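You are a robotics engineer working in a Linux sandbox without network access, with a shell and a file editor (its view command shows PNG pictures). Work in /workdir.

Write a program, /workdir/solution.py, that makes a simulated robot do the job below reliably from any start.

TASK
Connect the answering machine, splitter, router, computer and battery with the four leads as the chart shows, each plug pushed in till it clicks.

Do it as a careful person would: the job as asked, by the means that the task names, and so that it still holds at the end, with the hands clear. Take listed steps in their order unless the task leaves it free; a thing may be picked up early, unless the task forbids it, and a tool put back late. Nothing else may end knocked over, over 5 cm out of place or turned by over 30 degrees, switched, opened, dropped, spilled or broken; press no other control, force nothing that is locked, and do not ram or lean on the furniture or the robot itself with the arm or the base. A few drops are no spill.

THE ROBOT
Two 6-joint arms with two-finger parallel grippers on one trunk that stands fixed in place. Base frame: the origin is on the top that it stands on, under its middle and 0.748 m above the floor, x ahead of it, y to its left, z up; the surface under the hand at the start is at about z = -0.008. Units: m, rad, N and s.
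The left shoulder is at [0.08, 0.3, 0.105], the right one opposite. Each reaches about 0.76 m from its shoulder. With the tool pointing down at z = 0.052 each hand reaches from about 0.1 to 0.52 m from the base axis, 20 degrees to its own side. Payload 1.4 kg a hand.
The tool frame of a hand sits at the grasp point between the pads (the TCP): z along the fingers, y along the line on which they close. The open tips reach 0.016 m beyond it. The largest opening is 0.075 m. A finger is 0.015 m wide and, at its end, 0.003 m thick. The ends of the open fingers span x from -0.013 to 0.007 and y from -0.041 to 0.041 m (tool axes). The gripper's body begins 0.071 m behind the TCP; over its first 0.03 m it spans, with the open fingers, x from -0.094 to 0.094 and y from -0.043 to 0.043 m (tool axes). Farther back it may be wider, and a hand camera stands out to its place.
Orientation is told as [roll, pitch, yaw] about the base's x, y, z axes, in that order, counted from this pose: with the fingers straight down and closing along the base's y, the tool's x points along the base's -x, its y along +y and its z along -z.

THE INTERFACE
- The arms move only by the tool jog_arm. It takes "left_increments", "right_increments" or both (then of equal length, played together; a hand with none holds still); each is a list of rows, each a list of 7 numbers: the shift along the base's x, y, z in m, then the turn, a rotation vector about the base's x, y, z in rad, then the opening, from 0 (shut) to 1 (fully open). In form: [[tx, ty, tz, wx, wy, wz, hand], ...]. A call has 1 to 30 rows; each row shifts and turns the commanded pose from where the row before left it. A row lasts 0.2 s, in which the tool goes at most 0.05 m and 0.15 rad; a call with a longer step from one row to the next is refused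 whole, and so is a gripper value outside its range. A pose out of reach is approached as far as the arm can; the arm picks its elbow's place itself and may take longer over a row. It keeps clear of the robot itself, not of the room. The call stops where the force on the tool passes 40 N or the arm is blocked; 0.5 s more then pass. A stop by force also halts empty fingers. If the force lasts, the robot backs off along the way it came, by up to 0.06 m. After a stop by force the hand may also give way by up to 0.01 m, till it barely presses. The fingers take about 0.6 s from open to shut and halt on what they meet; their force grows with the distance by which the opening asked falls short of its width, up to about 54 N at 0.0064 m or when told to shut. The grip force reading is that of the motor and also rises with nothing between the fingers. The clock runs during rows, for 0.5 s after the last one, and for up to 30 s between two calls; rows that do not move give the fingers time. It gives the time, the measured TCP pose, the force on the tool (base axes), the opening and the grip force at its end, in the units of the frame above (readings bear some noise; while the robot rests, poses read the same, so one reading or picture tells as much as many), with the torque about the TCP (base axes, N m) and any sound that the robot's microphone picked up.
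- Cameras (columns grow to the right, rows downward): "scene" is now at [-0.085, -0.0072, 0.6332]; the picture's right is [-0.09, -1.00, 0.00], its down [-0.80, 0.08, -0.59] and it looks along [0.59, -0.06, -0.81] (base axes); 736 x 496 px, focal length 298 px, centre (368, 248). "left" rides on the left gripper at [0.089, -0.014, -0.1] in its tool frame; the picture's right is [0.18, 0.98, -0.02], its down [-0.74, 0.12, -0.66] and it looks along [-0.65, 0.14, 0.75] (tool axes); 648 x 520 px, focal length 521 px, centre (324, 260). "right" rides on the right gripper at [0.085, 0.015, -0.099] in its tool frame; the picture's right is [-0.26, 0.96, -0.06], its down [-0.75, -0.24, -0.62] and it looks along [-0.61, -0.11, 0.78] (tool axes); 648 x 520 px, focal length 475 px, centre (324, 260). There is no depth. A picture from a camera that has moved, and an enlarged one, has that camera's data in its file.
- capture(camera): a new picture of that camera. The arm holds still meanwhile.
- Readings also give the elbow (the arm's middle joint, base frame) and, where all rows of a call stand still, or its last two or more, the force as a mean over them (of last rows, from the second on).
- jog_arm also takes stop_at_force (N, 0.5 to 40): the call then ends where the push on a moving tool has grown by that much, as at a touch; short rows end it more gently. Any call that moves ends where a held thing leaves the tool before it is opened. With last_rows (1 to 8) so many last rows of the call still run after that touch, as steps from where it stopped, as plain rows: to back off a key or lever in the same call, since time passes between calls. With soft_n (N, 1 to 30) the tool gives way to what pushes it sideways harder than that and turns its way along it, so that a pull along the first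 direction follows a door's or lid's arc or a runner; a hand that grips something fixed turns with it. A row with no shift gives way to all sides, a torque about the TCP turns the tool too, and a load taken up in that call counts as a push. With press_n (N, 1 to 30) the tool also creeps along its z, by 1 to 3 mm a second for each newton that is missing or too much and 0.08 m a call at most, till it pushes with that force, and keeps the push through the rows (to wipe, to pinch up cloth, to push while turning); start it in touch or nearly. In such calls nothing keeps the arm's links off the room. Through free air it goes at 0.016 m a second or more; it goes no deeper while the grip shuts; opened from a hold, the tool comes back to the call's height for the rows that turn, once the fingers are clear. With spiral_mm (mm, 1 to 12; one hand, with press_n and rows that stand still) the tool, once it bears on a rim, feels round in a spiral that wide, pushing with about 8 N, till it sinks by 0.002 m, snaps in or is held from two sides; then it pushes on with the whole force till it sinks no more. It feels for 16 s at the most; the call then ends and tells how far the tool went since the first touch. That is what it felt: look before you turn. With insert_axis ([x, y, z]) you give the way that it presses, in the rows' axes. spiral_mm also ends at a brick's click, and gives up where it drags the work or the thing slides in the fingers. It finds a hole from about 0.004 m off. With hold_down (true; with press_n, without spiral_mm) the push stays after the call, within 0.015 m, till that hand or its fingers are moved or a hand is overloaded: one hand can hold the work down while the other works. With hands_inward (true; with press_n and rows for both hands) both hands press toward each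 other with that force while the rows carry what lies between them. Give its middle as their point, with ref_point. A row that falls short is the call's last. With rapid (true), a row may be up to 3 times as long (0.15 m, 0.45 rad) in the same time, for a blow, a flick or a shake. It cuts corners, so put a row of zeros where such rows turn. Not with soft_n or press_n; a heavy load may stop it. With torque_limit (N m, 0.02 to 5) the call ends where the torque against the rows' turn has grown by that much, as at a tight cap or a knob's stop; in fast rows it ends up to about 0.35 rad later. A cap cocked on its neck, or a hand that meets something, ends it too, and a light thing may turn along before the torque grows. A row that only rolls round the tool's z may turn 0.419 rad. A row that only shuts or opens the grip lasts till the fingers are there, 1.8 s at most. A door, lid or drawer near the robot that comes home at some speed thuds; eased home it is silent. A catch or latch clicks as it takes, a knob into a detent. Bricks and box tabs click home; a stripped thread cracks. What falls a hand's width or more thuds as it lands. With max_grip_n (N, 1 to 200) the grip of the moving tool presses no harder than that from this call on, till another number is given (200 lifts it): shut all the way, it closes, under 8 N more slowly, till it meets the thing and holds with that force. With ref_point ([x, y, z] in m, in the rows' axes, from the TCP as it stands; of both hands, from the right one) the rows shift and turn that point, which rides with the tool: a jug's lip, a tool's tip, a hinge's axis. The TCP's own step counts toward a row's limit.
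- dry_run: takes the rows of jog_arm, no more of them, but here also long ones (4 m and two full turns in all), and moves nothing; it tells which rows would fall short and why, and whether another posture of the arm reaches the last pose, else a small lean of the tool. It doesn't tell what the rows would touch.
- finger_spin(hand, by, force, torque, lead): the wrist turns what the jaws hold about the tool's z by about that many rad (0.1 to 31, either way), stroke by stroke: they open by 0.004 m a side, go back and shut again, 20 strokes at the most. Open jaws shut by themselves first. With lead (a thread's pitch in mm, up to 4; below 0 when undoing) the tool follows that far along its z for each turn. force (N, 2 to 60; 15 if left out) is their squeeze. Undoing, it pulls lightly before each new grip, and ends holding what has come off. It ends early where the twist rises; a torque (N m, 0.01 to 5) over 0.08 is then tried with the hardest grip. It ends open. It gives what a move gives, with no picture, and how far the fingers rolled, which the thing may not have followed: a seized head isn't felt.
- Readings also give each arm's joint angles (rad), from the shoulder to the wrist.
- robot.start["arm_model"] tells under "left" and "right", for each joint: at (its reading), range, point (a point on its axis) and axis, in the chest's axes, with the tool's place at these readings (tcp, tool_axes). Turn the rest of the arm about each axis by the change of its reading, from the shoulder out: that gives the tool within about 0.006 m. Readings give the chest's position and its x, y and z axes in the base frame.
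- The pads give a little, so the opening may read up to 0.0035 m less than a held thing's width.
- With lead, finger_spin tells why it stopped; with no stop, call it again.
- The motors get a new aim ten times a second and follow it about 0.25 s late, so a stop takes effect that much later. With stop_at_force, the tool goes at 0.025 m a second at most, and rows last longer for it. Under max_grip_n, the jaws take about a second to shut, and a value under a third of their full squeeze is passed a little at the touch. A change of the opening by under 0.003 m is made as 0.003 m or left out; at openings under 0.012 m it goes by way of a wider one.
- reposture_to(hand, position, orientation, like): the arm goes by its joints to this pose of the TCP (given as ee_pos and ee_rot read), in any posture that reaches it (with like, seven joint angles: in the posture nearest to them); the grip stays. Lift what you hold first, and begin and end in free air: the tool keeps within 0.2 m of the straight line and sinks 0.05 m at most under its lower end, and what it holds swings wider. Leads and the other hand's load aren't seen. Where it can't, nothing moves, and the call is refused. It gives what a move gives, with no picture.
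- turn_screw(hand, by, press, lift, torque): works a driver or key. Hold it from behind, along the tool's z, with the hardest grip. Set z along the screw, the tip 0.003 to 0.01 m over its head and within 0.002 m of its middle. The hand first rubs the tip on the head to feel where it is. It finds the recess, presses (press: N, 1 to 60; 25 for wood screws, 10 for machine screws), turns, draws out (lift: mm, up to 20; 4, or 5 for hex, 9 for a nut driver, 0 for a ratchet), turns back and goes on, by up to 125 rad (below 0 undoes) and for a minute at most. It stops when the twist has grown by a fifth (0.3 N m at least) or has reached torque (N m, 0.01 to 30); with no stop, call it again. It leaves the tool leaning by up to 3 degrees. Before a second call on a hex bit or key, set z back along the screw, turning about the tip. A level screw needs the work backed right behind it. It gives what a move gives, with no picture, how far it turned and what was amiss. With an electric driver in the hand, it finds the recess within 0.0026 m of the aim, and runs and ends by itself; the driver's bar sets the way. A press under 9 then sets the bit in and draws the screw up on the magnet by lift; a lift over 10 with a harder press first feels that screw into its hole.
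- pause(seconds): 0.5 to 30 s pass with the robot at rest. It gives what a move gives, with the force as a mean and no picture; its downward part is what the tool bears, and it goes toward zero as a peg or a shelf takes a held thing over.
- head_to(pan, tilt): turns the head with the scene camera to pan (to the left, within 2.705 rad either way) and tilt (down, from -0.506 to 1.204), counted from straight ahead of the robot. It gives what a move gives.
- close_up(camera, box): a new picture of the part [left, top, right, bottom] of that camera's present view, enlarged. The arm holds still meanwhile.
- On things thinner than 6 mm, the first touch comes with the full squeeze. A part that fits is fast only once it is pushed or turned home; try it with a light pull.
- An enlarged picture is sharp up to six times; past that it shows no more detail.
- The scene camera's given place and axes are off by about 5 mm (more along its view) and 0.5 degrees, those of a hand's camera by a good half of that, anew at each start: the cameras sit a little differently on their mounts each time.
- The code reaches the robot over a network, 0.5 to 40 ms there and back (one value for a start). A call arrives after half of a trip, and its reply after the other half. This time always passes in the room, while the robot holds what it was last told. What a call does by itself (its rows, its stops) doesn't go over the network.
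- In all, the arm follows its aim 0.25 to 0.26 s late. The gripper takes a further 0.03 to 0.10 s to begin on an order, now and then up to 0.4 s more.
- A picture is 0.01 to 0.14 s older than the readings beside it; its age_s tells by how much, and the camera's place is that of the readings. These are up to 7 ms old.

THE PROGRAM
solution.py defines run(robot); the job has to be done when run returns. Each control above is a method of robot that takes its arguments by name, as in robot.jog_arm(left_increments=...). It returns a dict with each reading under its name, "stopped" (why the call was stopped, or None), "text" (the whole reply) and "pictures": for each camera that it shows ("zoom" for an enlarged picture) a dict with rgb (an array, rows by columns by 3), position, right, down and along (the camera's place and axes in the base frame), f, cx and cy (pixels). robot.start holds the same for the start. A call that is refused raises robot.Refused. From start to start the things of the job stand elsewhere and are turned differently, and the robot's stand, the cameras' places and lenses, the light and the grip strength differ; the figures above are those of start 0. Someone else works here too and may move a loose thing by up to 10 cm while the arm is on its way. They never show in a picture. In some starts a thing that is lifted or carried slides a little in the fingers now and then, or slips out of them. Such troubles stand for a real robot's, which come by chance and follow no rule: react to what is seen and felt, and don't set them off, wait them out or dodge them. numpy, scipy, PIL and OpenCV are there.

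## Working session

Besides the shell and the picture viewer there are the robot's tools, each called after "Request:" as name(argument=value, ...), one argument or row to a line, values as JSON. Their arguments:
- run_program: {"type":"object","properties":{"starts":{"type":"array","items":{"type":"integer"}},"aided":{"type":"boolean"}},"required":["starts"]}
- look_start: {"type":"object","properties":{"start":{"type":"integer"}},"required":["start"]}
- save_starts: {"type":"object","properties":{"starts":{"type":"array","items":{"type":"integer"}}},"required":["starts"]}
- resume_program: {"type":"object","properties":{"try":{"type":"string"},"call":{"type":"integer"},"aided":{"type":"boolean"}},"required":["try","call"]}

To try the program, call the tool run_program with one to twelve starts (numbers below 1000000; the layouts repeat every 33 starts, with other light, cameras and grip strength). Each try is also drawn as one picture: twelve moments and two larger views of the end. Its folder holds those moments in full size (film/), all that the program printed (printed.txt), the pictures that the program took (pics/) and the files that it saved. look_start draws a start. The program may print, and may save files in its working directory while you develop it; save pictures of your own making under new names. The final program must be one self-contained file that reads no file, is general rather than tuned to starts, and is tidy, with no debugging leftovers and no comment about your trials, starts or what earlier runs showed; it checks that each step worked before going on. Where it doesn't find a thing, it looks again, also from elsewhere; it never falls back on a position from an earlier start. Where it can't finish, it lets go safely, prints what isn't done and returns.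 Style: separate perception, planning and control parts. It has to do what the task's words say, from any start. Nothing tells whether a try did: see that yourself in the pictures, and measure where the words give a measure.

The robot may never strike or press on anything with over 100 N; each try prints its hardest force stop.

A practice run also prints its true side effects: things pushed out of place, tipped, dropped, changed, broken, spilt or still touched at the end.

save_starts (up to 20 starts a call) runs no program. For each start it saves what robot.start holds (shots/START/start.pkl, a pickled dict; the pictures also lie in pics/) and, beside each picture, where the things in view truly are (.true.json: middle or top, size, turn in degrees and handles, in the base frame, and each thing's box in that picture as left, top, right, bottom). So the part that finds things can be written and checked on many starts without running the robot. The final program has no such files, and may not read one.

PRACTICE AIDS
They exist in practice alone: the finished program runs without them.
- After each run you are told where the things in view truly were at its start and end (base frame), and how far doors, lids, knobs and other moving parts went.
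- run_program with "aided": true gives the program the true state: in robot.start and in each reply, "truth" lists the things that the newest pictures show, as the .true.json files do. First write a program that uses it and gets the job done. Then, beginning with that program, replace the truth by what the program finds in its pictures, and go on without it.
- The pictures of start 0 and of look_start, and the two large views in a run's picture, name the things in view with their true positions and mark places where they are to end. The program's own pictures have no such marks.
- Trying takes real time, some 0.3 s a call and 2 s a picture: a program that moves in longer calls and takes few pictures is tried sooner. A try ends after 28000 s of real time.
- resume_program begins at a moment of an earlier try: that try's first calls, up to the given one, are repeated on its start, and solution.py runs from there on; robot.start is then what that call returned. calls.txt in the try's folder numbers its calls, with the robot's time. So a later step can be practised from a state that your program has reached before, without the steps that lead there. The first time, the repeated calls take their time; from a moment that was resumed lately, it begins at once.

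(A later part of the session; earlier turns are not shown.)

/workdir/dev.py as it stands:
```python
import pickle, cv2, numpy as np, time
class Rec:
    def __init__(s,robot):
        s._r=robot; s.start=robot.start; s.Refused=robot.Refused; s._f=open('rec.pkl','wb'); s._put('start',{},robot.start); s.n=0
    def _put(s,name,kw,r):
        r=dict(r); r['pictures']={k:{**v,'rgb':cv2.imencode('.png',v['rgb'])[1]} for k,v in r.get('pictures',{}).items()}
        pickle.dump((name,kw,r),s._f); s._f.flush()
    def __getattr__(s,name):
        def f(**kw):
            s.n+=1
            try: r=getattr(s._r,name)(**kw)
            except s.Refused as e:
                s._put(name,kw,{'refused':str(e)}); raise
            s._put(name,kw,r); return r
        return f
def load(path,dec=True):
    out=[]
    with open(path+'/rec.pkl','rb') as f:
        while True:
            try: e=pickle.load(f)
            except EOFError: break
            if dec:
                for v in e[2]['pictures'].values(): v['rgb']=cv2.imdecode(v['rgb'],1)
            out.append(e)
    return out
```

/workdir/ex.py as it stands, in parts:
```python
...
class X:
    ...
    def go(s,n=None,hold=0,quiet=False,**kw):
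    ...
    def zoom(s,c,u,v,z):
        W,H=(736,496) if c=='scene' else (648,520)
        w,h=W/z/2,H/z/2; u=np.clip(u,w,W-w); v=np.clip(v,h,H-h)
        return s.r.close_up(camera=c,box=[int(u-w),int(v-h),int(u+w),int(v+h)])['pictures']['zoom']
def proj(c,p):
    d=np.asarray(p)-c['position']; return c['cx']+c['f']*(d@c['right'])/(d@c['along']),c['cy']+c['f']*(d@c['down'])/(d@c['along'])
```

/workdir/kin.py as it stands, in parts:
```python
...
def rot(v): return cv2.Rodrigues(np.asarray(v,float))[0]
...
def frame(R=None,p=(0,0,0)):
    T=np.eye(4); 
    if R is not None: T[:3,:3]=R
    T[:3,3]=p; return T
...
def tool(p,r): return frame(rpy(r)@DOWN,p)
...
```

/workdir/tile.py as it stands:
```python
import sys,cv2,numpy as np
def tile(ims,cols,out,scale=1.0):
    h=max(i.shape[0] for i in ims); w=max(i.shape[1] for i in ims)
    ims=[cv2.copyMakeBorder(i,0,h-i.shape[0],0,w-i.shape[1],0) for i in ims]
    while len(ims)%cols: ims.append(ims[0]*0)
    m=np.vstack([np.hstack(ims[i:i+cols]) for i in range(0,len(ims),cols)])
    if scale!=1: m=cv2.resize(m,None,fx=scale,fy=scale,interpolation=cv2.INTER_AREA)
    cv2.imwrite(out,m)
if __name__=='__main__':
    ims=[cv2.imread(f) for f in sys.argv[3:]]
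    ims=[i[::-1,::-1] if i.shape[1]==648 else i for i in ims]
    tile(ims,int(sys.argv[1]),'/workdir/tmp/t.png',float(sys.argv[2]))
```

View /workdir/tmp/t2.png

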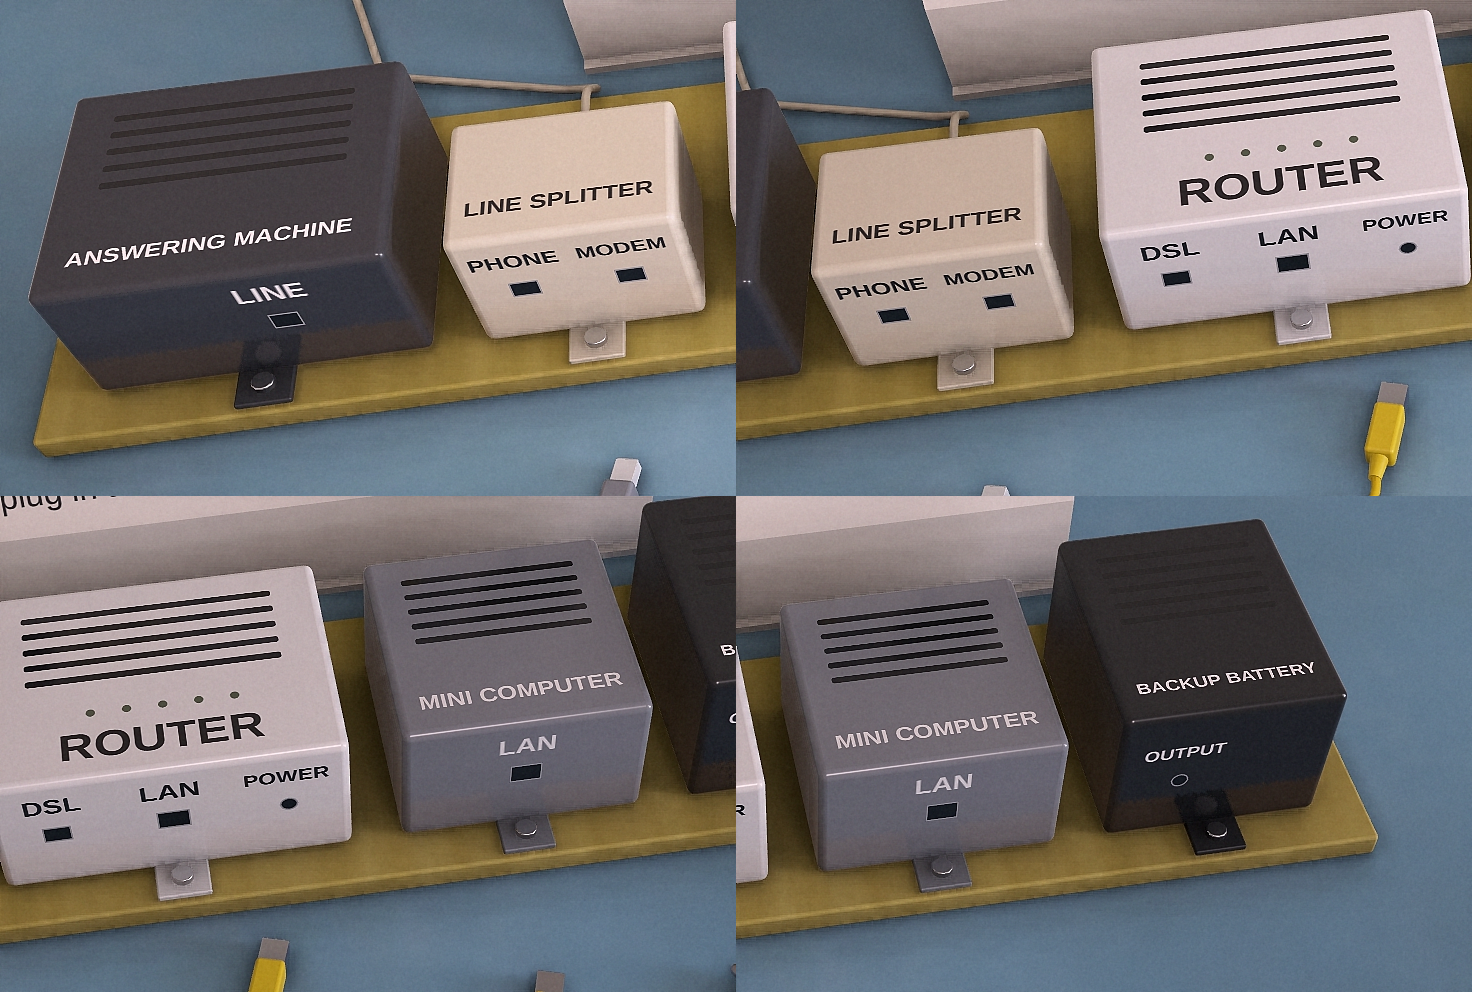

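View /workdir/tmp/t.png

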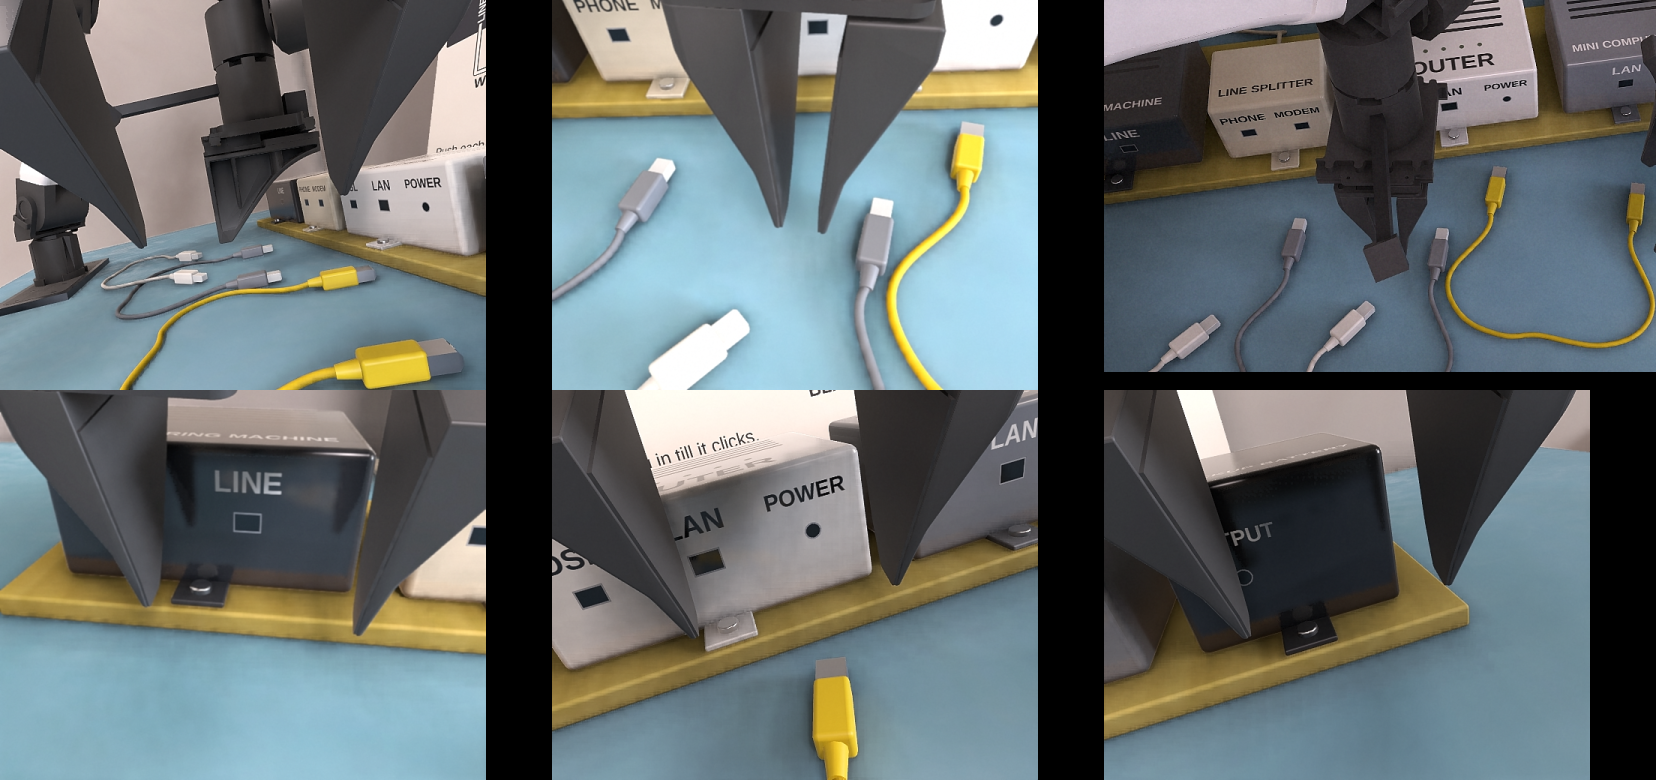

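```bash
cd /workdir; cat > tmp/meas.py <<'E'
import sys; sys.path.insert(0,'/workdir')
from ex import *
from scipy.optimize import least_squares
L=dev.load('runs/005_start0')
Z=[e[2]['pictures']['zoom'] for e in L if e[0]=='close_up']
# board frame: x depth (0 = fronts), y left, z up from table
names=dict(X=0.43,Y=0.03,yaw=0.07,t=0.012,bf=-0.03,bl=0.36,br=-0.36,
 al=0.33,ar=0.2,ah=0.065,ad=0.1,sl=0.18,sr=0.1,sh=0.06,sd=0.06,rl=0.07,rr=-0.07,rh=0.065,rd=0.1,cl=-0.1,cr=-0.2,ch=0.065,cd=0.1,tl=-0.22,tr=-0.32,th=0.08,td=0.1,
 y0=0.25,y1=0.16,y2=0.12,y3=0.045,y4=0,y5=-0.045,y6=-0.15,y7=-0.26,z0=.04,z1=.04,z2=.04,z3=.04,z4=.04,z5=.04,z6=.04,z7=.04)
obs=[(0,('ad','al','ah'),(77,98)),(0,('ad','ar','ah'),(404,60)),(0,(0,'ar','ah'),(382,253)),(0,(0,'al','ah'),(26,299)),(0,(0,'al','t'),(105,393)),(0,(0,'ar','t'),(434,348)),
(0,('bf','bl','t'),(32,443)),(0,('bf','bl',0),(47,458)),(0,(0,'y0','z0'),(286,320)),
(0,('sd','sl','sh'),(452,126)),(0,('sd','sr','sh'),(673,99)),(0,(0,'sr','sh'),(671,213)),(0,(0,'sl','sh'),(441,243)),(0,(0,'sl','t'),(490,340)),(0,(0,'sr','t'),(707,312)),(0,(0,'y1','z1'),(525.5,288.5)),(0,(0,'y2','z2'),(631,274.5)),
(1,('rd','rl','rh'),(1090-736,47)),(1,('rd','rr','rh'),(1431-736,8)),(1,(0,'rr','rh'),(1467-736,181)),(1,(0,'rl','rh'),(1099-736,229)),(1,(0,'rl','t'),(1127-736,332)),
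(1,(0,'y3','z3'),(1176.5-736,278.5)),(1,(0,'y4','z4'),(1293-736,263)),(1,(0,'y5','z5'),(1408-736,247.5)),
(2,(0,'rr','t'),(352,842-496)),(2,('cd','cl','ch'),(362,564-496)),(2,('cd','cr','ch'),(598,538-496)),(2,(0,'cr','ch'),(655,704-496)),(2,(0,'cl','ch'),(406,736-496)),(2,(0,'cl','t'),(406,835-496)),(2,(0,'cr','t'),(639,804-496)),(2,(0,'y6','z6'),(526,772.5-496)),
(3,('td','tl','th'),(1059-736,540-496)),(3,('td','tr','th'),(1264-736,517-496)),(3,(0,'tr','th'),(1350-736,694-496)),(3,(0,'tl','th'),(1131-736,721-496)),(3,(0,'tl','t'),(1107-736,835-496)),(3,(0,'tr','t'),(1311-736,807-496)),(3,(0,'y7','z7'),(1179.5-736,780-496)),
(3,('bf','br','t'),(1379-736,836-496)),(3,('bf','br',0),(1373-736,852-496))]
K=list(names)
def res(v):
    d=dict(zip(K,v)); d[0]=0
    o=[]
    for i,p,uv in obs:
        P=rot([0,0,d['yaw']])@[d[k] for k in p]+[d['X'],d['Y'],-0.008]
        o+=list(np.array(proj(Z[i],P))-uv)
    return o+[1e4*(d['bl']+d['br'])]
r=least_squares(res,list(names.values()))
print({k:round(float(v),4) for k,v in zip(K,r.x)}); print(r.fun.round(0))
E
python3 tmp/meas.py;  cd runs/005_start0/pics; python3 - <<'E'
import cv2,numpy as np
a=cv2.imread('035_right.png')[::-1,::-1][60:420,130:490]
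a=cv2.resize(a,None,fx=2,fy=2,interpolation=cv2.INTER_CUBIC)
a=(255*(a/255.)**0.6).astype(np.uint8)
cv2.imwrite('/workdir/tmp/t.png',a)
E
```

```text
{'X': 0.42, 'Y': 0.0491, 'yaw': 0.076, 't': 0.0118, 'bf': -0.0218, 'bl': 0.3716, 'br': -0.3716, 'al': 0.3462, 'ar': 0.2076, 'ah': 0.0775, 'ad': 0.1127, 'sl': 0.1836, 'sr': 0.0899, 'sh': 0.0792, 'sd': 0.0662, 'rl': 0.0664, 'rr': -0.0883, 'rh': 0.0816, 'rd': 0.1089, 'cl': -0.1126, 'cr': -0.2225, 'ch': 0.0779, 'cd': 0.1081, 'tl': -0.2472, 'tr': -0.3463, 'th': 0.0867, 'td': 0.119, 'y0': 0.2586, 'y1': 0.1598, 'y2': 0.1154, 'y3': 0.04, 'y4': -0.0106, 'y5': -0.061, 'y6': -0.1672, 'y7': -0.2765, 'z0': 0.0437, 'z1': 0.0438, 'z2': 0.0439, 'z3': 0.0437, 'z4': 0.0439, 'z5': 0.0441, 'z6': 0.044, 'z7': 0.0442}
[-0.  0. -2. -0.  1.  0.  1. -0. -1. -1.  0.  0.  1. -0. -1.  0.  0.  0. -1. -0. -2.  0.  3.  0.  1. -0.  0.  1. -1. -0.  0. -0.  0.  0. -0.  1. -1. -0.  1.  0. -0. -0.  1. -0.  0.  0.  0.  0.  0.
  0. -0. -0.  2.  1. -1. -1.  1. -0. -1.  0. -2. -0. -0. -1.  0. -0.  1.  0. -1. -0.  1. -0. -1.  1. -0.  0.  0.  1.  0.  0.  0. -0. -0.  0. -0.]
```

View /workdir/tmp/t.png

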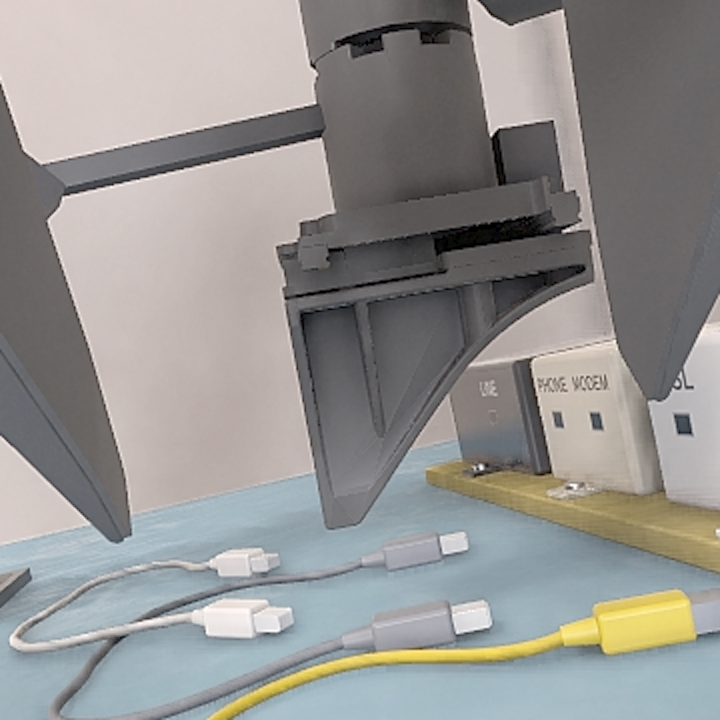

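```bash
cd /workdir; cat > solution.py <<'E'
import sys; sys.path.insert(0,'/workdir')
from ex import *
def run(robot):
    sys.stdout=open('log.txt','w',buffering=1)
    x=X(robot)
    th=robot.start['truth']
    x.go(left=tool([0.33,0.4,0.15],[0,-0.3,0.4]),right=tool([0.33,-0.4,0.15],[0,-0.3,-0.4]))
    x.go(left=tool([0.05,0.6,0.15],[0,-0.5,1.6]),right=tool([0.05,-0.6,0.15],[0,-0.5,-1.6]))
    x.r.head_to(pan=0,tilt=1.0)
    r=x.r.capture(camera='scene'); c=r['pictures']['scene']
    ps=np.array([t['centre'] for t in r['truth'] if 'plug' in t['name']])
    y=ps[:,1].mean()
    for dy in (0.24,0,-0.24):
        x.zoom('scene',*proj(c,[0.44,y+dy,0.03]),1400/c['f'])
    for dy in (0.35,0,-0.35):
        x.zoom('scene',*proj(c,[0.27,y+dy,0.0]),900/c['f'])
E
fc-list | head; find / -iname "*.ttf" 2>/dev/null | head -3
```

```text
(no output)
```

Request:
run_program(
  starts=[7,8,21,22],
  aided=true,
)

```text
start 7: the program ran to its end; ended at 6 s after 10 calls; force stops 0; side effects: none; picture: runs/006_start7/film.png
truly, at the start (base frame, m): white phone lead middle [0.198, 0.202, -0.002]; white phone plug middle [0.306, 0.294, 0.002], turned -62.0 degrees; white phone plug middle [0.268, 0.14, 0.002], turned -88.0 degrees; grey phone lead middle [0.178, -0.032, -0.002]; grey phone plug middle [0.268, 0.024, 0.002], turned -93.0 degrees; grey phone plug middle [0.261, -0.062, 0.002], turned -66.0 degrees; yellow network lead middle [0.177, -0.243, -0.002]; yellow network plug middle [0.256, -0.182, 0.002], turned -91.0 degrees; yellow network plug middle [0.269, -0.269, 0.002], turned -69.0 degrees; black power lead middle [0.215, -0.285, -0.001]; black power plug middle [0.318, -0.229, 0.002], turned -86.0 degrees; black power plug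 middle [0.292, -0.332, 0.002], turned -83.0 degrees; wiring chart middle [0.626, 0.018, 0.152], turned -85.0 degrees
truly, at the end (base frame, m): white phone lead middle [0.198, 0.202, -0.002]; white phone plug middle [0.306, 0.294, 0.002], turned -62.0 degrees; white phone plug middle [0.268, 0.14, 0.002], turned -88.0 degrees; grey phone lead middle [0.178, -0.032, -0.002]; grey phone plug middle [0.268, 0.024, 0.002], turned -93.0 degrees; grey phone plug middle [0.261, -0.062, 0.002], turned -66.0 degrees; yellow network lead middle [0.177, -0.243, -0.002]; yellow network plug middle [0.256, -0.182, 0.002], turned -91.0 degrees; yellow network plug middle [0.269, -0.269, 0.002], turned -69.0 degrees; black power lead middle [0.215, -0.285, -0.001]; black power plug middle [0.318, -0.229, 0.002], turned -86.0 degrees; black power plug middle [0.292, -0.332, 0.002], turned -83.0 degrees

start 8: the program ran to its end; ended at 6 s after 10 calls; force stops 0; side effects: none; picture: runs/006_start8/film.png
truly, at the start (base frame, m): white phone lead middle [0.187, 0.262, -0.002]; white phone plug middle [0.278, 0.368, 0.001], turned -65.0 degrees; white phone plug middle [0.271, 0.171, 0.001], turned -102.0 degrees; grey phone lead middle [0.226, 0.05, -0.002]; grey phone plug middle [0.329, 0.052, 0.001], turned -125.0 degrees; grey phone plug middle [0.285, -0.005, 0.001], turned -82.0 degrees; yellow network lead middle [0.235, -0.094, -0.002]; yellow network plug middle [0.342, -0.115, 0.001], turned -129.0 degrees; yellow network plug middle [0.289, -0.17, 0.001], turned -131.0 degrees; black power lead middle [0.215, -0.349, -0.002]; black power plug middle [0.26, -0.301, 0.001], turned -106.0 degrees; black power plug middle [0.333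, -0.389, 0.001], turned -77.0 degrees; wiring chart middle [0.651, -0.084, 0.155], turned -90.0 degrees
truly, at the end (base frame, m): white phone lead middle [0.187, 0.262, -0.002]; white phone plug middle [0.278, 0.368, 0.001], turned -65.0 degrees; white phone plug middle [0.271, 0.171, 0.001], turned -102.0 degrees; grey phone lead middle [0.226, 0.05, -0.002]; grey phone plug middle [0.329, 0.052, 0.001], turned -125.0 degrees; grey phone plug middle [0.285, -0.005, 0.001], turned -82.0 degrees; yellow network lead middle [0.235, -0.094, -0.002]; yellow network plug middle [0.342, -0.115, 0.001], turned -129.0 degrees; yellow network plug middle [0.289, -0.17, 0.001], turned -131.0 degrees; black power lead middle [0.215, -0.349, -0.002]; black power plug middle [0.26, -0.301, 0.001], turned -106.0 degrees; black power plug middle [0.333, -0.389, 0.001], turned -77.0 degrees

start 21: the program ran to its end; ended at 6 s after 10 calls; force stops 0; side effects: none; picture: runs/006_start21/film.png
truly, at the start (base frame, m): white phone lead middle [0.157, -0.012, -0.006]; white phone plug middle [0.178, 0.078, -0.003], turned -42.0 degrees; white phone plug middle [0.213, 0.049, -0.003], turned 10.0 degrees; grey phone lead middle [0.247, -0.211, -0.006]; grey phone plug middle [0.241, -0.139, -0.003], turned -47.0 degrees; grey phone plug middle [0.348, -0.134, -0.003], turned -27.0 degrees; yellow network lead middle [0.353, -0.331, -0.004]; yellow network plug middle [0.389, -0.227, -0.003], turned -44.0 degrees; yellow network plug middle [0.455, -0.31, -0.002], turned -39.0 degrees; black power lead middle [0.398, -0.445, -0.006]; black power plug middle [0.458, -0.351, -0.003], turned -58.0 degrees; black power plug middle [0.51, -0.511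, -0.003], turned -108.0 degrees; wiring chart middle [0.596, 0.088, 0.149], turned -54.0 degrees
truly, at the end (base frame, m): white phone lead middle [0.157, -0.012, -0.006]; white phone plug middle [0.178, 0.078, -0.003], turned -42.0 degrees; white phone plug middle [0.213, 0.049, -0.003], turned 10.0 degrees; grey phone lead middle [0.247, -0.211, -0.006]; grey phone plug middle [0.241, -0.139, -0.003], turned -47.0 degrees; grey phone plug middle [0.348, -0.134, -0.003], turned -27.0 degrees; yellow network lead middle [0.353, -0.331, -0.004]; yellow network plug middle [0.389, -0.227, -0.003], turned -44.0 degrees; yellow network plug middle [0.455, -0.31, -0.002], turned -39.0 degrees; black power lead middle [0.398, -0.445, -0.006]; black power plug middle [0.458, -0.351, -0.003], turned -58.0 degrees; black power plug middle [0.51, -0.511, -0.003], turned -108.0 degrees

start 22: the program ran to its end; ended at 6 s after 10 calls; force stops 0; side effects: none; picture: runs/006_start22/film.png
truly, at the start (base frame, m): white phone lead middle [0.014, 0.565, -0.003]; white phone plug middle [0.107, 0.62, 0.0], turned -113.0 degrees; white phone plug middle [0.098, 0.494, 0.0], turned -102.0 degrees; grey phone lead middle [0.221, 0.495, -0.003]; yellow network lead middle [0.225, 0.161, -0.003]; yellow network plug middle [0.234, 0.27, 0.0], turned -43.0 degrees; yellow network plug middle [0.344, 0.19, 0.0], turned -36.0 degrees; black power lead middle [0.216, 0.033, -0.003]; black power plug middle [0.322, 0.023, 0.0], turned -113.0 degrees; black power plug middle [0.266, -0.041, 0.0], turned -114.0 degrees; wiring chart middle [0.618, 0.353, 0.161], turned -81.0 degrees
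truly, at the end (base frame, m): white phone lead middle [0.014, 0.565, -0.003]; white phone plug middle [0.107, 0.62, 0.0], turned -113.0 degrees; white phone plug middle [0.098, 0.494, 0.0], turned -102.0 degrees; grey phone lead middle [0.221, 0.495, -0.003]; grey phone plug middle [0.311, 0.516, 0.0], turned -132.0 degrees; grey phone plug middle [0.297, 0.427, 0.0], turned -94.0 degrees; yellow network lead middle [0.225, 0.161, -0.003]; yellow network plug middle [0.234, 0.27, 0.0], turned -43.0 degrees; yellow network plug middle [0.344, 0.19, 0.0], turned -36.0 degrees; black power lead middle [0.216, 0.033, -0.003]; black power plug middle [0.322, 0.023, 0.0], turned -113.0 degrees; black power plug middle [0.266, -0.041, 0.0], turned -114.0 degrees
```

```bash
cd /workdir; cat > tmp/rect.py <<'E'
import sys; sys.path.insert(0,'/workdir')
from ex import *
L=dev.load('runs/005_start0')
Z=[e[2]['pictures']['zoom'] for e in L if e[0]=='close_up']
B=frame(rot([0,0,0.076]),[0.42,0.0491,-0.008])
def rect(c,P):
    u,v=proj(c,P@B[:3,:3].T+B[:3,3])
    return cv2.remap(c['rgb'],(u-.5).astype('f4'),(v-.5).astype('f4'),cv2.INTER_CUBIC)
s=0.0001
D=[(0,.3462,.2076,.0775,.1127,1),(1,.1836,.0899,.0792,.0662,-1),(2,.0664,-.0883,.0816,.1089,-1),(2,-.1126,-.2225,.0779,.1081,1),(3,-.2472,-.3463,.0867,.119,1)]
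ims=[]
for i,l,r,h,d,pol in D:
  for face in 'ft':
    if face=='f':
        Y,W=np.meshgrid(np.arange(l,r,-s),np.arange(0.08,0.03,-s)); P=np.dstack([0*Y,Y,W])
    else:
        Y,W=np.meshgrid(np.arange(l,r,-s),np.arange(d,0,-s)); P=np.dstack([W,Y,0*Y+h])
    im=rect(Z[i],P); g=im.mean(2).astype('f4')
    if face=='f': ims.append(im)
    for pl in {pol,-1}:
        t=cv2.morphologyEx(cv2.GaussianBlur(g*pl,(0,0),2),cv2.MORPH_TOPHAT,np.ones((111,111)))
        m=t>np.percentile(t[40:-40,40:-40],99.5)*0.55
        n,_,st,_=cv2.connectedComponentsWithStats(m.astype('u1'))
        o=[]
        for x,y,w,hh,a in sorted(st[1:].tolist(),key=lambda b:(round((b[1]+b[3])/60),b[0])):
            if a>300 and x>30 and y>30 and x+w<g.shape[1]-30 and y+hh<g.shape[0]-30 and hh>12: o.append(f'[{Y[0,x]*1e3:.1f} {Y[0,x]*1e3-w*.1:.1f}|{W[y,0]*1e3:.1f} {W[y,0]*1e3-hh*.1:.1f}]')
        print(l,face,pl,' '.join(o if face=='f' or len(o)<11 else o[:6]+o[-6:]))
import tile
tile.tile([i[:,:,::-1] for i in [ims[0],np.hstack([ims[1],ims[4][:,:600]]),ims[2],ims[3]]],1,'tmp/t.png',0.6)
E
python3 tmp/rect.py
```

```text
0.3462 f 1 [272.1 265.5|66.2 57.3] [264.6 262.4|66.2 57.3] [260.8 253.1|66.2 57.3] [251.9 244.5|66.3 57.3] [264.3 252.4|48.2 46.6]
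0.3462 f -1 [258.4 254.7|66.2 60.1] [249.9 244.8|64.9 62.3] [270.2 264.4|66.1 57.3] [249.8 244.8|61.4 58.6] [264.4 251.7|66.2 48.4] [263.8 252.9|47.4 39.9]
0.3462 t 1 [334.4 328.0|21.3 14.2] [326.9 320.8|21.4 14.2] [319.7 313.8|21.5 14.0] [313.2 303.7|21.4 14.1] [303.2 297.4|21.4 14.2] [296.4 290.0|21.4 14.2] [259.8 253.2|21.4 14.2] [252.5 245.9|21.5 14.1] [244.9 238.8|21.4 14.2] [237.5 236.0|21.3 14.2] [234.7 228.6|21.5 14.2] [227.4 221.6|21.5 14.2]
0.3462 t -1 [332.9 329.5|16.0 14.3] [330.1 326.8|21.3 14.3] [325.5 322.8|18.8 14.2] [324.9 322.1|21.3 16.2] [320.8 315.2|21.4 14.2] [318.0 311.7|21.3 14.1] [238.9 237.4|21.3 14.2] [236.0 234.6|21.3 14.2] [233.4 230.7|18.9 14.2] [232.7 230.0|21.3 16.6] [228.7 227.2|21.4 14.2] [225.8 221.7|20.2 15.4]
0.1836 f -1 [177.8 171.9|65.6 58.2] [171.0 164.7|65.6 58.1] [163.7 156.4|65.6 58.2] [155.4 149.1|65.6 58.1] [147.9 142.0|65.6 58.1] [133.6 126.7|65.2 58.4] [125.8 119.0|65.3 58.3] [118.0 112.0|65.2 58.3] [111.0 105.4|65.3 58.3] [104.4 97.5|65.3 58.5] [165.4 154.2|47.5 39.7] [121.1 109.9|47.6 39.7]
0.1836 t -1 [175.1 169.8|19.8 12.5] [168.8 167.3|19.8 12.6] [165.8 159.6|19.8 12.5] [158.4 152.4|19.9 12.5] [148.7 142.4|20.0 12.3] [141.4 135.4|19.9 12.5] [134.4 128.8|19.6 12.5] [127.9 126.3|19.6 12.5] [125.5 119.3|19.9 12.7] [119.1 112.8|19.9 12.6] [112.1 106.1|19.9 12.5] [105.1 98.5|19.9 12.5]
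0.0664 f -1 [51.7 44.0|66.4 57.5] [43.2 35.7|66.5 57.3] [34.4 27.9|66.4 57.5] [1.9 -4.7|66.4 57.4] [-5.5 -13.7|66.4 57.4] [-15.0 -22.6|66.4 57.4] [-42.6 -48.3|65.6 58.5] [-48.9 -55.9|65.8 58.3] [-56.4 -65.5|65.6 58.5] [-66.3 -72.0|65.6 58.4] [-72.8 -78.9|65.6 58.4] [45.4 34.2|47.6 39.7] [-4.0 -17.3|48.4 39.0] [-57.8 -64.5|47.1 40.5]
0.0664 t -1 [44.8 -67.0|94.6 90.7] [44.8 -66.9|84.9 80.8] [44.9 -66.9|75.0 71.0] [44.9 -66.8|65.2 61.3] [45.0 -66.7|55.5 51.5] [20.1 16.5|34.3 30.6] [31.8 19.0|21.2 6.8] [17.3 3.0|21.3 6.8] [1.0 -11.5|21.2 6.8] [-13.0 -25.3|21.2 6.9] [-26.6 -38.3|21.2 6.8] [-40.4 -53.4|21.2 6.9]
-0.1126 f 1 [-154.5 -161.3|66.3 57.4] [-162.0 -170.4|66.4 57.5] [-171.6 -179.2|66.4 57.4]
-0.1126 f -1 [-164.9 -167.2|64.3 61.0] [-154.6 -179.1|76.5 57.7] [-163.9 -168.4|59.8 57.7] [-173.2 -176.6|63.6 57.7] [-160.7 -173.9|48.6 39.2]
-0.1126 t 1 [-127.1 -207.2|91.2 84.5] [-127.0 -207.1|81.6 75.2] [-127.1 -207.1|72.2 65.6] [-127.0 -207.1|62.6 56.2] [-122.4 -130.2|21.5 13.6] [-131.6 -133.3|21.5 13.6] [-165.5 -173.5|21.6 13.8] [-174.9 -181.2|21.6 13.8] [-182.1 -189.0|21.6 13.6] [-189.6 -196.2|21.6 13.7] [-197.0 -203.4|21.6 13.6] [-204.4 -211.3|21.6 13.7]
-0.1126 t -1 [-127.1 -207.2|94.5 90.7] [-127.1 -207.2|84.9 81.3] [-127.0 -207.1|75.5 71.9] [-127.0 -207.1|66.0 62.3] [-127.0 -207.0|56.6 52.9] [-124.8 -127.9|21.3 16.2] [-176.4 -183.3|21.5 13.9] [-183.7 -187.4|21.4 14.7] [-187.6 -192.1|21.5 13.8] [-193.6 -197.2|21.5 13.8] [-198.6 -204.7|21.5 13.8] [-206.0 -209.4|16.7 13.8]
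-0.2472 f 1 [-257.9 -264.1|65.3 58.7] [-265.0 -270.6|65.3 58.7] [-271.3 -276.5|65.3 59.0] [-277.3 -282.4|65.3 58.9] [-283.3 -288.8|65.3 58.7] [-289.5 -294.8|65.3 58.9]
-0.2472 f -1 [-259.1 -262.9|64.4 59.9] [-266.4 -269.3|65.2 59.8] [-278.6 -281.2|64.3 62.1] [-284.6 -287.6|65.2 59.9] [-262.5 -266.3|65.3 58.8] [-269.7 -273.4|65.1 58.9] [-274.5 -277.4|65.2 59.0] [-278.6 -284.2|65.2 58.9] [-287.9 -291.6|65.1 58.9] [-273.6 -279.7|46.6 41.1]
-0.2472 t 1 [-255.8 -261.2|21.1 14.8] [-261.8 -267.6|21.1 14.9] [-268.5 -274.2|21.3 14.9] [-275.1 -280.5|21.1 14.8] [-281.5 -287.0|21.2 14.7] [-288.0 -293.1|21.1 15.1] [-296.4 -301.9|21.2 14.9] [-302.7 -308.4|21.1 14.9] [-308.0 -318.9|21.2 14.9] [-319.5 -324.5|21.2 14.9] [-325.4 -330.9|21.2 14.8] [-331.6 -336.7|21.4 14.9]
-0.2472 t -1 [-257.0 -259.7|20.0 18.6] [-257.0 -259.9|17.8 16.0] [-259.9 -263.9|21.1 14.9] [-263.2 -266.4|16.6 14.9] [-265.7 -269.9|21.1 14.9] [-269.8 -275.2|21.1 14.9] [-316.8 -319.6|21.0 15.0] [-320.8 -325.5|21.1 14.9] [-326.7 -329.5|20.2 18.3] [-326.7 -329.5|17.3 14.9] [-329.7 -333.5|21.2 14.9] [-332.9 -335.4|21.4 18.8]
```

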